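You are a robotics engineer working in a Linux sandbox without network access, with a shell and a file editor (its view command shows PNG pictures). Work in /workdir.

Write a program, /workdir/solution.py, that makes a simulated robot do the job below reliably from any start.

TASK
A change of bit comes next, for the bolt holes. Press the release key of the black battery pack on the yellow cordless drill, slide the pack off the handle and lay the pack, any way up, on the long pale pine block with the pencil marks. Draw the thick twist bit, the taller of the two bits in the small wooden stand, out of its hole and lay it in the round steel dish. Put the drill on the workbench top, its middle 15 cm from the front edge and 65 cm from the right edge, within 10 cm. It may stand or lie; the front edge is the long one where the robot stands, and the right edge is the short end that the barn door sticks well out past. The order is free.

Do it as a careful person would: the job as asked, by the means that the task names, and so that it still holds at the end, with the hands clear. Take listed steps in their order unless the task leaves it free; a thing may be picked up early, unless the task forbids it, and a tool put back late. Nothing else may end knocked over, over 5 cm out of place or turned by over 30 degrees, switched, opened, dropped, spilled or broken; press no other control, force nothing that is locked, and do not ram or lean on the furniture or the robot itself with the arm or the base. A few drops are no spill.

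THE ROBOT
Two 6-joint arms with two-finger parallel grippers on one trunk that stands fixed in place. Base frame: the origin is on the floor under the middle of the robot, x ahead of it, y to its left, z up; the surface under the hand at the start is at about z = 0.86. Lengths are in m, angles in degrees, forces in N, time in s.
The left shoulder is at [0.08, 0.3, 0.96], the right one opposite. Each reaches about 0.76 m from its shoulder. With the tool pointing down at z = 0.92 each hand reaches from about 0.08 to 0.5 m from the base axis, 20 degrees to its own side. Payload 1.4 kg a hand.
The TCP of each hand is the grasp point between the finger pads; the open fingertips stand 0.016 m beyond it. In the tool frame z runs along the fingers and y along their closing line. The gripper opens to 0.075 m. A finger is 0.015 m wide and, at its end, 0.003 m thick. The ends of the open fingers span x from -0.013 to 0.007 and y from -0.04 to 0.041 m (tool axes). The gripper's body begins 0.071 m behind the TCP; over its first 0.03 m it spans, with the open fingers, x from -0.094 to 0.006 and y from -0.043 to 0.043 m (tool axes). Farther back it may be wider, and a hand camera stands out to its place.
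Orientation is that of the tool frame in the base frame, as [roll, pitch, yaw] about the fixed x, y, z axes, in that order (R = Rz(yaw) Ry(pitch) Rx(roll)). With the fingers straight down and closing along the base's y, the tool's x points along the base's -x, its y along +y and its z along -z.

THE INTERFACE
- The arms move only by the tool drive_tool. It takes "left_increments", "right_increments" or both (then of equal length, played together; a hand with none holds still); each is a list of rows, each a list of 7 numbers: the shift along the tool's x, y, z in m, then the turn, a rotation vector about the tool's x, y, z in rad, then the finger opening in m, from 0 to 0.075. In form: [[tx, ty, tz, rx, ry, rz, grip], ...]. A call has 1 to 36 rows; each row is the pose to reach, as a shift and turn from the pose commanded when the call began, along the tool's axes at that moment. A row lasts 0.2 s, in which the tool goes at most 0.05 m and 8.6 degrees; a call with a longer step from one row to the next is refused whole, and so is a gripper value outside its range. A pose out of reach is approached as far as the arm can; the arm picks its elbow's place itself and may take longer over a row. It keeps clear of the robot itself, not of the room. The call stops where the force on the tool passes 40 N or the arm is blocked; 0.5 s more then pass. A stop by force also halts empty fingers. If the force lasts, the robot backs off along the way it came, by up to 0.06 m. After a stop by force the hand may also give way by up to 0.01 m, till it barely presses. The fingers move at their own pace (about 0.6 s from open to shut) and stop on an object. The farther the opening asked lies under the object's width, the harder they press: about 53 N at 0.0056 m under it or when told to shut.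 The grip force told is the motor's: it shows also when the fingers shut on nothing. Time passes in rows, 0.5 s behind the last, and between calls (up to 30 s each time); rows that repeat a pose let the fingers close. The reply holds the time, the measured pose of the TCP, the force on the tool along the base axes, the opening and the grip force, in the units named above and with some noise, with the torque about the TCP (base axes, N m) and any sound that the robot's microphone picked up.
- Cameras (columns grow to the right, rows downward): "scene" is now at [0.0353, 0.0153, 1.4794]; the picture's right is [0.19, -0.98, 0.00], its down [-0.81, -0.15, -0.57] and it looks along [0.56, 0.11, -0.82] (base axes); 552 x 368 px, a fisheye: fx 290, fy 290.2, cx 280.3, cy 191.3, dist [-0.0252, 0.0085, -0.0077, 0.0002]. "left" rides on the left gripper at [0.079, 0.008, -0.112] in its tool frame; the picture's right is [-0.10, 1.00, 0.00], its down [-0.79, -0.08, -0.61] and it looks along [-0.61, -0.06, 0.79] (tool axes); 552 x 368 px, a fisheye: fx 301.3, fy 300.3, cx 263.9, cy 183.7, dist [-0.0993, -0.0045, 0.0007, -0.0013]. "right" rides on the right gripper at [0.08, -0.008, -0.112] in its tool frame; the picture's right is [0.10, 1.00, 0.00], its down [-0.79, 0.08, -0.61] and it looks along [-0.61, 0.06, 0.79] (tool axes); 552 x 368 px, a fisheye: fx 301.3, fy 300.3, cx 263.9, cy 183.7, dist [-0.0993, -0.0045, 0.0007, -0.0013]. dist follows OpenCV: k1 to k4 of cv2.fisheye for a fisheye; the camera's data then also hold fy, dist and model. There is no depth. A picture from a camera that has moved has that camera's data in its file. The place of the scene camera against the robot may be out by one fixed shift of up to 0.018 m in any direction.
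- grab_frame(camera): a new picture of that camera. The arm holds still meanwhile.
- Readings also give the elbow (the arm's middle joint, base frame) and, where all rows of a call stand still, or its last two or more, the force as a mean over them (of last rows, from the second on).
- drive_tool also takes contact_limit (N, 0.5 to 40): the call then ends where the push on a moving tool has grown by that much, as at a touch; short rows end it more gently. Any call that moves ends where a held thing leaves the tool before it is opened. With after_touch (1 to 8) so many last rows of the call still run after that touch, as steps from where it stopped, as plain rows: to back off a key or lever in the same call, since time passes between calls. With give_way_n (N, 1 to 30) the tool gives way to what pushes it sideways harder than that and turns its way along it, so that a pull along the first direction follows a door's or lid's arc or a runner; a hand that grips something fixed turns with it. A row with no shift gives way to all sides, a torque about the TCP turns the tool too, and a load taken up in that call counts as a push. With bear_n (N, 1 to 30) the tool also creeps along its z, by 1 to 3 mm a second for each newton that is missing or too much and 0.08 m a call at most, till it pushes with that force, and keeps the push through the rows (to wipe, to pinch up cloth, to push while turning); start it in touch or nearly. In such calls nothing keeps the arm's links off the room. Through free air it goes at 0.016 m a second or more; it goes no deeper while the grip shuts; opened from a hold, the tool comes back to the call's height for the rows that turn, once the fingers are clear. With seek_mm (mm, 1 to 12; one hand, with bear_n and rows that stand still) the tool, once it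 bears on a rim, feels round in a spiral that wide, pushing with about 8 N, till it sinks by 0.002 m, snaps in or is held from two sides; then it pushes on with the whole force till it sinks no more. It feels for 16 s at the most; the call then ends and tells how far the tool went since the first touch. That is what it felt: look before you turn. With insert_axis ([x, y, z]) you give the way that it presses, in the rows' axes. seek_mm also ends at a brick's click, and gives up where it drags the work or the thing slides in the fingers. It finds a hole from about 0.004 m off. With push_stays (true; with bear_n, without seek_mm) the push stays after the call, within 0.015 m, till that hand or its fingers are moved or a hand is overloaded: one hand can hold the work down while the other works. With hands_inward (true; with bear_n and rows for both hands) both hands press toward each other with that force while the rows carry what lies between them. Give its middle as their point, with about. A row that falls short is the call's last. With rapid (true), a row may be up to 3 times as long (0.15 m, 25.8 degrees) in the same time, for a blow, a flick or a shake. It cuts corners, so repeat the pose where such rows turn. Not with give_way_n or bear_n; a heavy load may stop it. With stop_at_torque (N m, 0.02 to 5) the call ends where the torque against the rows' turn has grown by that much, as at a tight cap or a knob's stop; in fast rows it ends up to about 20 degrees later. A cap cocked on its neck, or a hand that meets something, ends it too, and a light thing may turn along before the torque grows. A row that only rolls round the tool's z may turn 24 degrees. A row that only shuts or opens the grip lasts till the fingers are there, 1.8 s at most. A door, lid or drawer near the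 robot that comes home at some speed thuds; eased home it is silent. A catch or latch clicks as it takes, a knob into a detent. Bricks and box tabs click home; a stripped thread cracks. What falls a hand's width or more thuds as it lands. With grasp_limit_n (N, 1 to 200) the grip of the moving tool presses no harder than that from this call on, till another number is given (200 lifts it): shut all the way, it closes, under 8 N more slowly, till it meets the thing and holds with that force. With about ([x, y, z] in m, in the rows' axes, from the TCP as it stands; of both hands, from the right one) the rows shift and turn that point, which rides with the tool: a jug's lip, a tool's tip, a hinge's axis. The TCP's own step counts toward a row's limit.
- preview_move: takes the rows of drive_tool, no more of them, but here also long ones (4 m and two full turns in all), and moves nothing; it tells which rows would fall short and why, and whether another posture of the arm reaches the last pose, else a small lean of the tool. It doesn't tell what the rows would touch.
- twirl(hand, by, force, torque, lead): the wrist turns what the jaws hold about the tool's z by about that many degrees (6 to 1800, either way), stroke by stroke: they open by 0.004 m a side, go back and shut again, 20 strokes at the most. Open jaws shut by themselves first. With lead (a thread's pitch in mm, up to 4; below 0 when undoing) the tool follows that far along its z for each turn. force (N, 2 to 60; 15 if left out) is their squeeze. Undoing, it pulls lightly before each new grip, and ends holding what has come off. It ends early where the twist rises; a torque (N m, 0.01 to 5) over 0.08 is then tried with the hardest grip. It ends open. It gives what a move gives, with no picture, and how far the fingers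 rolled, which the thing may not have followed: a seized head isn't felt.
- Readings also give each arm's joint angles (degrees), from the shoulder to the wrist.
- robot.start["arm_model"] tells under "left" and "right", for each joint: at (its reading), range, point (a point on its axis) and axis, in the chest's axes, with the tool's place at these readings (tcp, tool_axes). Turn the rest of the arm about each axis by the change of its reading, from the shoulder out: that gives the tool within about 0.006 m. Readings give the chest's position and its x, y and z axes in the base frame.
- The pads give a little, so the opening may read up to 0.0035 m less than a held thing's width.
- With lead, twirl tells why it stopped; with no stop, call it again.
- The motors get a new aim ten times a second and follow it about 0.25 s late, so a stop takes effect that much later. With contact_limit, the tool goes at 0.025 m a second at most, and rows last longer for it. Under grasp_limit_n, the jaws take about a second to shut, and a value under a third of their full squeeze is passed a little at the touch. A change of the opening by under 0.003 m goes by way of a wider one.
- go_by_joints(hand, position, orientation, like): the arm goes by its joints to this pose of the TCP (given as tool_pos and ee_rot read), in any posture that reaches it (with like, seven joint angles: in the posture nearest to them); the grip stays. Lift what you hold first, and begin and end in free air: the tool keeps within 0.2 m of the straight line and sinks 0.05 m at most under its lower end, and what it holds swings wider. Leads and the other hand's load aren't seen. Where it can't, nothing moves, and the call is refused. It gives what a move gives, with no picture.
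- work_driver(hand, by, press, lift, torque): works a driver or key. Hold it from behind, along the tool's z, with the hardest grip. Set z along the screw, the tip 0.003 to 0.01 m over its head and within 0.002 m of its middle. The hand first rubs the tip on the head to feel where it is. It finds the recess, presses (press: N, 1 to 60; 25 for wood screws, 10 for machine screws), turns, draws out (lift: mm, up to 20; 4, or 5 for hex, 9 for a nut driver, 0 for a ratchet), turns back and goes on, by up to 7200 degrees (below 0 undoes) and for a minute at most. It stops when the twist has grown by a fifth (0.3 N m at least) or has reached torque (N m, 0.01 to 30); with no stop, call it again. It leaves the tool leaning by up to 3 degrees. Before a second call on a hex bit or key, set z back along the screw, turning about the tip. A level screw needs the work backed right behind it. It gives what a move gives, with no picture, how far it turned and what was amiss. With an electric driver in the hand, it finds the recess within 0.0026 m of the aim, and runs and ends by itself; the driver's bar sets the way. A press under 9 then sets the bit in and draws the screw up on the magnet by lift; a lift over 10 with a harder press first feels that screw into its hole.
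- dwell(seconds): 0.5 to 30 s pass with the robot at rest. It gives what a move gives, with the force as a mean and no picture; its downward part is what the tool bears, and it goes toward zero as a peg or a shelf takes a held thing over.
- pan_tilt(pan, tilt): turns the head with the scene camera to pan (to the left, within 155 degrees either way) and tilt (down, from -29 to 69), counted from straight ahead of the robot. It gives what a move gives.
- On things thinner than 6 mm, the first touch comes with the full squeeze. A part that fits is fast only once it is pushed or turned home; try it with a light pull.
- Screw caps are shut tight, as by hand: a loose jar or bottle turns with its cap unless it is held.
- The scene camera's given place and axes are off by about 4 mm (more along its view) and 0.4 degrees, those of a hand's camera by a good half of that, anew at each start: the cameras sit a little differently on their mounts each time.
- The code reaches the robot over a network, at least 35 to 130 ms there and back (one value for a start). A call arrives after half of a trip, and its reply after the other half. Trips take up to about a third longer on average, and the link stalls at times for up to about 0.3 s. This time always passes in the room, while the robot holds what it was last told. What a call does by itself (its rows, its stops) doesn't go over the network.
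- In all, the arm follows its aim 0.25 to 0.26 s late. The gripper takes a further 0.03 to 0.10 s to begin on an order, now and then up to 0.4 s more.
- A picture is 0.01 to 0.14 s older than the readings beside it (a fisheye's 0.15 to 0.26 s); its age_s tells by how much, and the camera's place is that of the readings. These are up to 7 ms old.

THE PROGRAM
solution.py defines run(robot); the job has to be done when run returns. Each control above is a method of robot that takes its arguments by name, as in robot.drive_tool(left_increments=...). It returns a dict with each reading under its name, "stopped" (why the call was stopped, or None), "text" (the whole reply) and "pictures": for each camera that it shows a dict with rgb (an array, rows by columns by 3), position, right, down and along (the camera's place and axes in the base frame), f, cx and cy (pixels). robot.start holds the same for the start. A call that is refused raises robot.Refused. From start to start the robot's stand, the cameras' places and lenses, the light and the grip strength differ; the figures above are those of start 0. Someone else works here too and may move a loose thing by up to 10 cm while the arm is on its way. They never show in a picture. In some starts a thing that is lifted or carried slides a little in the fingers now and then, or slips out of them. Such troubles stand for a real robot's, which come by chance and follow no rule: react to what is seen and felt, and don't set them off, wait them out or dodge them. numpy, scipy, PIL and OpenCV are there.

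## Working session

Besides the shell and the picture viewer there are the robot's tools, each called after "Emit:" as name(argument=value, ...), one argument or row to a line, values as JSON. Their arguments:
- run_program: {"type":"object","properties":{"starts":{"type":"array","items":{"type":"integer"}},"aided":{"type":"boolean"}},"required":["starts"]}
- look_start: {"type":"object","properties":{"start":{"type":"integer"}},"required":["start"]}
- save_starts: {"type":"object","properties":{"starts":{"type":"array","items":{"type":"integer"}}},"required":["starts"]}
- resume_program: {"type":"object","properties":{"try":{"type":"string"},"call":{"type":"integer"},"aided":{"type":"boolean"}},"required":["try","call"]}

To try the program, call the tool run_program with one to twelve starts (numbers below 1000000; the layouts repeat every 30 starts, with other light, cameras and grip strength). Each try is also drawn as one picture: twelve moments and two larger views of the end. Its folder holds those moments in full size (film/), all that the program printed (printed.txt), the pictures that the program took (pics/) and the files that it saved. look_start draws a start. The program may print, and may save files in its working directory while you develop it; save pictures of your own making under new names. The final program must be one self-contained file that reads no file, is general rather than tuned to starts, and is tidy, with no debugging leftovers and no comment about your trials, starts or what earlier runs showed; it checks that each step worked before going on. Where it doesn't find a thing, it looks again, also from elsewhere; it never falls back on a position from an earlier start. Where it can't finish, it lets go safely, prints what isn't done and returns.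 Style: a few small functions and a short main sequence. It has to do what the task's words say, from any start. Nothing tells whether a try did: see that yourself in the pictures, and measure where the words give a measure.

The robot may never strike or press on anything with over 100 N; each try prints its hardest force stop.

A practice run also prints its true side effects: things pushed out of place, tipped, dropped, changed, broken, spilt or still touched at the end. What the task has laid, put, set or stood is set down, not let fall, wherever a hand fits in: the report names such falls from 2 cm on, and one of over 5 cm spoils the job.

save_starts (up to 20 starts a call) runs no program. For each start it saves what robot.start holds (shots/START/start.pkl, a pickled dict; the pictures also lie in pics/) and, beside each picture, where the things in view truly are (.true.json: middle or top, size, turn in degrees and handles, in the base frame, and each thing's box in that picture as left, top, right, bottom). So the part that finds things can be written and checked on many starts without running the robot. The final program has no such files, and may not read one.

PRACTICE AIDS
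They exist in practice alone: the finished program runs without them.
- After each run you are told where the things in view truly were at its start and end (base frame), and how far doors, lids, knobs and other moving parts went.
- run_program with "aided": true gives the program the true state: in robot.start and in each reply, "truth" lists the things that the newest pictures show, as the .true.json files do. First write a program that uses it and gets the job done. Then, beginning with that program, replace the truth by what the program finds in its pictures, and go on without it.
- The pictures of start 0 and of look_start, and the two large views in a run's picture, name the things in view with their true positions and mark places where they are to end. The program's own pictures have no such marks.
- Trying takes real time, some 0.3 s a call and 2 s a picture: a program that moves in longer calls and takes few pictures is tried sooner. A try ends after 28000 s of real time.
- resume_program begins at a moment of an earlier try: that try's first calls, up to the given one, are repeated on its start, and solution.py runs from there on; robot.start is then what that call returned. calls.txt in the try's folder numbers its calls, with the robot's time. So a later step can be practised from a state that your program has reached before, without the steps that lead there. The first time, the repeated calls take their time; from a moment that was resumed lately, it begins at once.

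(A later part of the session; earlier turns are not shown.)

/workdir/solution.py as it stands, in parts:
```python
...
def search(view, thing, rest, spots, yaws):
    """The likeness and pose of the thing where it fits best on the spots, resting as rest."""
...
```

```bash
cd /workdir && sed -n 950,1410p solution.py
```

```text
                spots = spots[other.gap(spots + 0.02 * Z) > room]
        return spots

    def views(self):
        """Pictures of the bench: from the head, turned in several ways, and then from each side with a hand."""
        for pan, tilt in ((0, 48), (14, 56), (-14, 42)):
            self.robot.pan_tilt(pan=pan, tilt=tilt)
            self.robot.dwell(seconds=0.5)
            self.last_view = self.scene_view()
            self.first_view = self.first_view or self.last_view
            yield self.last_view
        for arm in self.arms if self.standing() else ():
            self.travel(arm, arm.lookout)
            view = self.hand_view(arm)
            self.park(arm)
            view.camera, view.play = locate(view, arm.lookout, self.standing())[1], FIXED
            yield view

    def survey(self):
        """Finds everything anew, looking again from elsewhere for what is missing."""
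        self.pack.pose = self.bit.pose = None
        missing = self.things
        for view in self.views():
            if self.bench.pose is not None or self.find_bench(view):
                missing = [thing for thing in missing if not self.look_for(thing, view)]
            if not missing:
                return

    def look_for(self, thing, view):
        """Tells whether the thing is found. A hand's flat view has to be more convincing, and cannot tell a bit."""
        from_head = view is self.last_view
        if thing is self.bit:
            return from_head and (self.bit_is_home() or self.is_seated(thing, view) or self.find_loose(thing, view))
        if thing is self.pack:
            return self.is_seated(thing, view) or self.find_loose(thing, view)
        return find(view, thing, self.spots_for(thing), 0.5 if from_head else 0.8)

    def find_bench(self, view):
        """Fits the bench among the places at which the wood ends just at its right edge."""
        middles = grid((0.45, 0.85), (0, 0.7), BENCH_Z, 0.015)
        edges = middles[:, None] + grid((-0.15, 0.16), (-0.03, 0.04), 0, 0.02) - BENCH_LENGTH / 2 * Y
        drop = view.tint(edges + 0.04 * Y, COLOURS.index("wood")) - view.tint(edges - 0.04 * Y, COLOURS.index("wood"))
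        return drop.max() > 0.7 and find(view, self.bench, middles[drop > 0.8 * drop.max()] - BENCH_THICKNESS * Z)

    def bit_is_home(self):
        """Whether the bit was laid down by hand, and the dish shows edges that it did not have when it was empty."""
        if self.dish.pose is None:
            return False
        inside = place(self.dish.pose, grid((-0.035, 0.036), (-0.035, 0.036), self.bit.level, 0.002))
        roughness = self.last_view.roughness(inside.reshape(36, 36, 3))
        if self.bit.last_pose is None:
            self.empty_dish = cv2.dilate(roughness, np.ones((5, 5)))
        return self.bit.laid and (roughness > self.empty_dish + 1).mean() > 0.05

    def pack_is_home(self):
        """Whether the pack was laid down by hand, and is seen on the block."""
        pack, block = self.pack, self.block
        return pack.laid and pack.pose is not None and block.pose is not None and block.is_under(pack.pose[:3, 3])

    def is_seated(self, part, view):
        pose = part.host.pose
        if part.last_pose is not None:
            shows = pose is not None and view.likeness(part.showing, pose, view.camera) > 0.57
            part.set_seated(shows and not part.laid)
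        return part.seated

    def find_loose(self, part, view):
        """Looks for a part in every way that it may lie or lean, ever farther from where it left the hand."""
        part.far_view, view = view, view.against(self.first_view)
        for thing in {self.drill, self.pack if part is self.bit else self.dish} & set(self.standing()):
            for solid in thing.solids:
                view.hide(place(thing.pose, solid.corners))
        spots = view.seen_steeply(self.bench_spots(0.007))
        away = norm((spots - part.last_pose[:3, 3])[:, :2], axis=1)
        borne = np.any([thing.is_under(spots) for thing in self.standing()], axis=0)
        for radius, most_slant, enough in ((0.05 * part.laid, 0.05, 0.6), (0.2, 1, 0.55), (2, 0.05, 0.7)):
            levels = spots[(away < radius) & ~borne], spots[(away < radius) & borne] + part.level * Z
            found = [search(view, part, rest, level, part.yaws) for rest in part.rests for level in levels
                     if len(level) and slant(rest) < most_slant]
            rated = [(0.4 + (likeness - 0.4) * view.fullness(part, pose) - self.oddness(part, pose), pose)
                     for likeness, pose in found if pose is not None]
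            part.pose = max([(enough, None)] + rated, key=score_of)[1]
            if part.pose is not None:
                part.last_pose = part.pose
                return True
        return False

    def oddness(self, part, pose):
        """How unlikely it is that the part rests like this: inside something, or raised with nothing to bear it."""
        corners = part.corners(pose)
        if self.dish.pose is not None and self.dish.is_under(pose[:3, 3]):
            return 0.1 * slant(pose) + 3 * abs(pose[2, 3] - BENCH_Z - 0.03)
        points = np.linspace(corners, corners[::-1], 9)
        gap = min((thing.gap(points).min() for thing in self.standing()), default=1)
        raised = slant(pose) > 0.05 or corners[:, 2].min() > BENCH_Z + 0.01
        return 25 * max(-0.006 - gap, 0) + raised * (0.05 + 10 * max(gap - 0.008, 0))

    def sight(self, arm, thing, doubt=1.0):
        """Learns from the hand's camera where the hand is against the thing; False if the thing is not there."""
        view = self.hand_view(arm, doubt * HAND_PLAY)
        things = [thing] + [other for other in self.standing() if other is not thing]
        step, camera, poses = locate(view, arm.pose, things)
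        if isinstance(thing, Part):
            view.camera, view.play = camera, FIXED
            for other, pose in zip(things[1:], poses[1:]):
                for solid in other.solids:
                    if solid.entry(place(inv(pose), camera[:3, 3]), thing.corners(inv(pose) @ thing.pose)).min() < 0.8:
                        view.hide(place(pose, solid.corners))
            poses[0] = refit(view, thing.far_view, thing, doubt * thing.play)
        if view.support(thing, poses[0], camera) < thing.proof:
            thing.proof = max(thing.proof - 0.05, 0.23)      # less will do once it has been found anew from afar
            return False
        thing.pose = poses[0]
        arm.set_error(step_between(arm.read_pose(), nudge(arm.pose, step)))
        return True


# ---------------------------------------------------------------- taking and laying down

STANDOFF = 0.11
HOVER = 0.025 * Z
SET_ON = shift(0.012 * Z)

# A way to hold a thing: tool poses in the thing's frame to choose from, the opening on the way there,
# the least and most opening when it is held, and the small moves that ease the open fingers on.
Grip = collections.namedtuple("Grip", "grasps opening widths easing", defaults=[()])


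def best(options, what):
    """The option with the highest merit (its first entry), without the merit."""
    merit, *option = max(options, key=score_of, default=[-np.inf])
    if merit < -60:
        raise Trouble(f"there is no safe way to {what}")
    return option


def need(*things):
    for thing in things:
        if thing.pose is None:
            raise Trouble(f"the {thing.name} was not found")


def grasp_options(shop, arm, thing, grip, force=NO_FORCE, crowd=None):
    """(merit, grasp) for each of the grip's grasps that is in reach, the best first."""
    def merit(pose):
        return shop.merit(arm, [arm.before(pose, by) for by in (0, 0.04, STANDOFF)], grip.opening, force, crowd)

    options = [(merit(thing.pose @ grasp), grasp) for grasp in grip.grasps if arm.margin(thing.pose @ grasp) > 3]
    return sorted((option for option in options if np.isfinite(option[0])), key=score_of, reverse=True)


def take(shop, arm, thing, grip, grasp):
    """Closes in on the grasp, looking twice on the way, and grips."""
    arm.grip = arm.gape = grip.opening
    shop.travel(arm, arm.before(thing.pose @ grasp, STANDOFF))
    for doubt, by in ((1, 0.05), (0.4, 0.04)):
        moved = not isinstance(thing, Part) and track(shop.scene_view(), thing)
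        if moved or not shop.sight(arm, thing, doubt):
            raise Trouble(f"the {thing.name} is not where it was")
        nearer = arm.before(thing.pose @ grasp, by)
        arm.check_reach(nearer, thing.pose @ grasp)
        arm.line(nearer)
        arm.settle()
    arm.line(thing.pose @ grasp, pace=0.008)
    arm.settle()
    if grip.easing:
        ease_on(arm, grip.easing)
    if not pinch(arm, *grip.widths):
        raise Trouble(f"the {arm.side} hand missed its grip on the {thing.name}")
    arm.relax()


def ease_on(arm, moves):
    """Works the open fingers on by small moves, and leaves them barely touching."""
    for move in moves:
        arm.line(arm.goal @ move, pace=0.005)
    arm.relax()


def pinch(arm, least, most):
    """Shuts the fingers, anew and less deep if their tips catch on something wider; tells if the width is right."""
    shut = max(least - FULL_SQUEEZE, 0)
    arm.set_grip(shut)
    for _ in range(2):
        if arm.opening > most:
            arm.set_grip(arm.gape)
            arm.line(backed(arm.goal, 0.004), pace=0.005)
            arm.settle(0.002)
            arm.set_grip(shut)
    return least < arm.opening < most


def pick_up(shop, arm, part, grips, weight=NO_FORCE):
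    """Lifts a part that lies loose, holding it as nearly over its middle as there is room to."""
    need(part)
    options = [(merit - 200 * norm((part.pose @ grasp - part.pose)[:2, 3]), grip, grasp)
               for grip in grips for merit, grasp in grasp_options(shop, arm, part, grip, weight)]
    take(shop, arm, part, *best(options, f"pick up the {part.name}"))
    arm.take_up(part, inv(arm.pose) @ part.pose)
    arm.line(shift(0.03 * Z) @ arm.before(arm.goal, -0.03 * arm.goal[2, 2]), weight, pace=0.008)


def handiest(shop, arm, places):
    """Of these poses for the held thing, the one to which the hand can bring it best, near the first if it can."""
    options = []
    for pose in places:
        end = pose @ inv(arm.hold)
        merit = shop.merit(arm, [end, shift(0.06 * Z) @ end, backed(end, 0.07)], arm.gape, arm.force)
        if np.isfinite(merit):
            turning = (2 + 3 * norm(arm.force)) * norm(step_between(arm.goal, end)[3:])
            options.append((merit - 20 * end[2, 2] - turning - 200 * distance(pose, places[0]), pose))
    return best(options, f"lay the {arm.held.name} down")[0]


def bring_over(shop, arm, spots):
    """Brings the held thing to just over one of these level spots, with one of its sides down."""
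    thing = arm.held
    sides = [turn(X, angle) for angle in (0, 90, 180, 270)] + [turn(Y, 90), turn(Y, -90)]
    rests = [turn(Z, yaw) @ side
             for side in sides if np.ptp(thing.corners(side)[:, 2]) < 0.12 for yaw in range(0, 360, 15)]
    end = handiest(shop, arm, [thing.resting(rest, spot) for spot in spots for rest in rests]) @ inv(arm.hold)
    shop.travel(arm, shift(HOVER) @ end, 0.015)
    arm.settle(0.005, np.inf)


def set_down(arm):
    """Lowers the held thing, and lets what is under it take its weight before the fingers open."""
    arm.line(shift(-HOVER) @ arm.goal, NO_FORCE, pace=0.005)
    release(arm)


def release(arm):
    """Opens the fingers without a jerk and draws the hand back."""
    arm.relax()
    arm.give_up()
    arm.set_grip(arm.gape)
    arm.line(backed(arm.goal, 0.07), pace=0.01)


# ---------------------------------------------------------------- the bit

SEATED_BIT_GRIP = Grip([BIT_SEAT @ shift(0.01 * Z) @ turn(Z, yaw) @ turn(Y, -70) @ DOWN for yaw in range(0, 360, 10)],
                       0.034, (0.005, 0.012))
LYING_BIT_GRIP = SEATED_BIT_GRIP._replace(easing=[SET_ON], grasps=[
    backed(shift(along * Z) @ turn(Z, roll) @ turn(X, -90) @ turn(Z, yaw) @ turn(Y, lean) @ DOWN, 0.012)
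    for along in (0, -0.02, 0.02) for roll in (0, -15, 15) for yaw in (-90, 90) for lean in range(-40, 41, 10)])
IN_DISH = [shift(0.034 * Z) @ turn(Z, yaw) @ turn(X, 85) @ turn(Z, roll)
           for yaw in range(0, 360, 15) for roll in range(0, 360, 10)]


def draw_bit(shop, arm):
    """Draws the thick bit straight up out of the stand."""
    stand, bit = shop.stand, shop.bit
    need(stand)
    take(shop, arm, stand, SEATED_BIT_GRIP, *best(grasp_options(shop, arm, stand, SEATED_BIT_GRIP), "take the bit"))
    bit.last_pose = stand.pose @ BIT_SEAT
    hold = inv(arm.pose) @ bit.last_pose
    arm.line(shift(0.065 * Z) @ arm.goal, pace=0.005)
    bit.set_seated(False)
    arm.take_up(bit, hold)


def move_bit(shop):
    dish, arm = shop.dish, shop.right
    need(dish)
    if shop.bit.seated:
        draw_bit(shop, arm)
    else:
        pick_up(shop, arm, shop.bit, [LYING_BIT_GRIP])
    for _ in range(3):
        inside = inv(dish.pose) @ handiest(shop, arm, [dish.pose @ pose for pose in IN_DISH])
        shop.travel(arm, backed(shift(0.02 * Z) @ dish.pose @ inside @ inv(arm.hold), 0.08))
        if shop.sight(arm, dish):
            arm.line(shift(0.04 * Z) @ dish.pose @ inside @ inv(arm.hold))
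            arm.settle()
            if shop.sight(arm, dish, 0.4):
                arm.line(dish.pose @ inside @ inv(arm.hold), pace=0.006)
                arm.settle()
                return release(arm)
        if not track(shop.hand_view(arm), dish):
            track(shop.scene_view(), dish)
    raise Trouble("the dish is not where it was")


# ---------------------------------------------------------------- the drill

def handle_grasp(lean, swing):
    """A tool pose in the drill's frame, across the handle and clear of the trigger, with the camera toward the head."""
    handle = shift([0, 0.023 + 0.0008 * swing, 0.038])
    return backed(handle @ turn(Y, lean) @ turn(X, swing) @ DOWN @ turn(Z, -90), 0.004)


def key_grasp(lean, flip=0):
    """A tool pose in the drill's frame that pinches the pack's free end, with one finger on the release key."""
    return backed(shift([0, 0.125, 0.111]) @ turn(Y, lean) @ DOWN @ turn(Z, flip), 0.008)


HANDLE_GRIP = Grip([handle_grasp(lean, swing) for lean in range(-180, 180, 5) for swing in (15, 20, 25)],
                   0.068, (0.03, 0.058))
KEY_GRIP = Grip([key_grasp(lean, flip) for lean in range(-110, 111, 5) for flip in (0, 180)], WIDE, (0.044, 0.052))


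def drill_goal(shop):
    return place(shop.bench.pose, [0.15, 0.65, 0])


def drill_is_placed(shop):
    return shop.drill.pose is not None and norm((place(shop.drill.pose, DRILL_MIDDLE) - drill_goal(shop))[:2]) < 0.08


def drill_places(shop):
    """(merit, pose) of places for the drill near its goal, where both hands can work on it."""
    drill, places = shop.drill, []
    centred = shift(-place(drill.pose, DRILL_MIDDLE) * [1, 1, 0] - BENCH_Z * Z) @ drill.pose
    offsets = grid((-0.06, 0.07), (-0.06, 0.07), 0, 0.02)
    for offset, yaw in itertools.product(offsets[norm(offsets, axis=1) < 0.065], range(-36, 37, 6)):
        pose = shift(drill_goal(shop) + offset) @ turn(Z, yaw) @ centred
        swept = np.vstack([drill.corners(on_way)[::5] for on_way in straight(drill.pose, pose, 0.05)])
        room = min((thing.gap(swept).min() for thing in shop.standing() if thing is not drill), default=1)
        reach = min(shop.right.margin(pose @ handle_grasp(-60, 20)),
                    shop.left.margin(pose @ shift(0.1 * Z) @ key_grasp(-40)))
        places.append((0.5 * np.clip(reach, -20, 35) - 1000 * max(0.04 - room, 0) - 200 * norm(offset), pose))
    return places


def move_drill(shop):
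    """Slides the drill to its goal, with the hand bearing as much of its weight as the outstretched arm can."""
    need(shop.drill)
    drill, relief, places = shop.drill, 7 * Z, drill_places(shop)
    grasps = [(arm, *option)
              for arm in shop.arms for option in grasp_options(shop, arm, drill, HANDLE_GRIP, relief)[:3]]
    arm, grasp, pose = best([(merit + worth + min(arm.margin(backed(pose @ grasp, 0.06)) - 12, 0), arm, grasp, pose)
                             for arm, merit, grasp in grasps for worth, pose in places], "move the drill")
    take(shop, arm, drill, HANDLE_GRIP, grasp)
    arm.take_up(drill, inv(arm.pose) @ drill.pose)
    arm.line(arm.goal, relief)
    arm.line(pose @ inv(arm.hold), pace=0.008)
    release(arm)


# ---------------------------------------------------------------- the pack

SLIDE = 0.1
PACK_WEIGHT = 6.5 * Z
HARDEST_PULL = 25
PACK_GRIP = Grip([shift([x, -0.003, z]) @ turn(Y, lean) @ DOWN @ turn(Z, flip) for x in (-0.018, 0, 0.018)
                  for z in (-0.04, 0, 0.045) for lean in range(0, 360, 10) for flip in (0, 180)], WIDE, (0.035, 0.058))


def straddle_grip(side):
    """A grip across the pack's width, which barely fits: one finger goes down beside it, the other is eased over."""
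    tops = [turn(Z, face) @ shift(0.022 * Y) @ turn(X, -90) @ turn(Z, flip) @ DOWN
            for face in (0, 180) for flip in (-90, 90)]
    tip = shift([0, WIDE / 2 * side, 0.017])
    grasps = [top @ shift([0, 0.044 * side, 0.012]) @ turn(X, 14 * side) @ turn(Y, lean) @ inv(tip)
              for top in tops for lean in range(-20, 21, 10)]
    wriggle = [turn(Z, 6), turn(Z, -12), turn(Z, 6) @ SET_ON]
    easing = [shift(-0.018 * side * Y), tip @ turn(X, -16 * side) @ inv(tip), *wriggle]
    return Grip(grasps, WIDE, (0.068, WIDE), easing)


def pull_pack(shop, puller):
    """One hand pinches the key and slides the pack off, while the other holds the drill."""
    drill, pack, holder = shop.drill, shop.pack, puller.partner
    need(drill)
    rail, options = drill.pose[:3, 2], []
    for merit, key in grasp_options(shop, puller, drill, KEY_GRIP, 15 * rail):
        if puller.margin(shift(SLIDE * rail) @ drill.pose @ key, PACK_WEIGHT) > 15:
            crowd = puller.balls(drill.pose @ key, 0.05)
            options += [(merit + worth, key, handle)
                        for worth, handle in grasp_options(shop, holder, drill, HANDLE_GRIP, -10 * rail, crowd)]
    key, handle = best(options, "take off the pack")
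    take(shop, puller, drill, KEY_GRIP, key)
    take(shop, holder, drill, HANDLE_GRIP, handle)
    holder.line(holder.goal, -rail * min(12, 0.07 / holder.give(rail)))
    puller.relax()
    pack.last_pose = drill.pose @ PACK_SEAT
    start, hold = puller.goal, inv(puller.pose) @ pack.last_pose
    while distance(start, puller.goal) < 0.015:
        if norm(puller.force) > HARDEST_PULL:
            raise Trouble("the pack does not come loose")
        puller.strain(rail, 0.012)
    puller.line(shift(SLIDE * rail) @ start, PACK_WEIGHT, pace=0.008)
    pack.set_seated(False)
    puller.take_up(pack, hold)


def move_pack(shop):
    block, arm = shop.block, shop.left
    need(block)
    if shop.pack.seated:
        pull_pack(shop, arm)
    else:
        pick_up(shop, arm, shop.pack, [PACK_GRIP, straddle_grip(1), straddle_grip(-1)], PACK_WEIGHT)
    for _ in range(3):
        bring_over(shop, arm, place(block.pose, [(x, 0, BLOCK_HEIGHT) for x in (0, -0.04, 0.04, -0.07, 0.07)]))
        if not track(shop.scene_view(), block):
            return set_down(arm)
    raise Trouble("the pine block is not where it was")


# ---------------------------------------------------------------- the whole job

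TRIES = 5


def open_jobs(shop):
    """Looks over the bench; gives (what is amiss, the step that mends it) for all that is left to do."""
    attempt(shop, Shop.survey)
    jobs = [(shop.bit_is_home(), "the thick bit is not in the dish", move_bit),
            (drill_is_placed(shop), "the drill is not at its place", move_drill),
            (shop.pack_is_home(), "the pack is not on the pine block", move_pack)]
    return [job for done, *job in jobs if not done]


def let_go(shop, arm):
    """Frees the hand, laying what it still carries on the nearest free spot of the bench."""
    if arm.is_empty:
        arm.give_up()
    if isinstance(arm.held, Part):
        spots = shop.spots_for(arm.held, 0.07)
        bring_over(shop, arm, spots[norm(spots - arm.pose[:3, 3] + 0.05 * X, axis=1).argsort()[:100:20]])
        set_down(arm)
    elif not shop.is_parked(arm):
        release(arm)


def rise(shop, arm):
    arm.line(shift(0.07 * Z) @ arm.goal, pace=0.03)


def attempt(shop, step, *arguments):
    """Runs a step; tells whether it went through."""
    try:
        step(shop, *arguments)
    except (Trouble, shop.robot.Refused) as why:
        print(f"Setback: {why}")
        return False
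    return True


def with_each_hand(shop, *steps):
    for step, arm in itertools.product(steps, (shop.right, shop.left)):
        any(attempt(shop, step, arm) for _ in range(3))


def run(robot):
    shop, tried = Shop(robot), []
    with_each_hand(shop, rise, Shop.park)
    jobs = open_jobs(shop)
    while steps := [step for _, step in jobs if tried.count(step) < TRIES]:
        tried.append(steps[0])
        attempt(shop, steps[0])
        with_each_hand(shop, let_go, Shop.park)
        jobs = open_jobs(shop)
    print("Not done: " + "; ".join(amiss for amiss, _ in jobs) if jobs else "All done.")
```

```bash
cd /workdir && python3 - <<'PY'
import ast,re,collections
s=open('solution.py').read()
t=ast.parse(s)
words=collections.Counter(re.findall(r'[A-Za-z_]\w*',s))
names=set()
for n in ast.walk(t):
    if isinstance(n,(ast.FunctionDef,ast.ClassDef)): names.add(n.name)
    if isinstance(n,ast.Name) and isinstance(n.ctx,ast.Store): names.add(n.id)
    if isinstance(n,ast.Attribute) and isinstance(n.ctx,ast.Store): names.add(n.attr)
    if isinstance(n,ast.arg): names.add(n.arg)
print([n for n in names if words[n]<2])
print(max(map(len,s.splitlines())))
print([l for l in s.splitlines() if re.search(r'open\(|pickle|imwrite|imread|truth|sleep',l)])
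PY
cp solution.py dev/final_candidate.py; md5sum solution.py
```

```text
[]
120
[]
4af805665e1fa021c4504396f14763dd  solution.py
```

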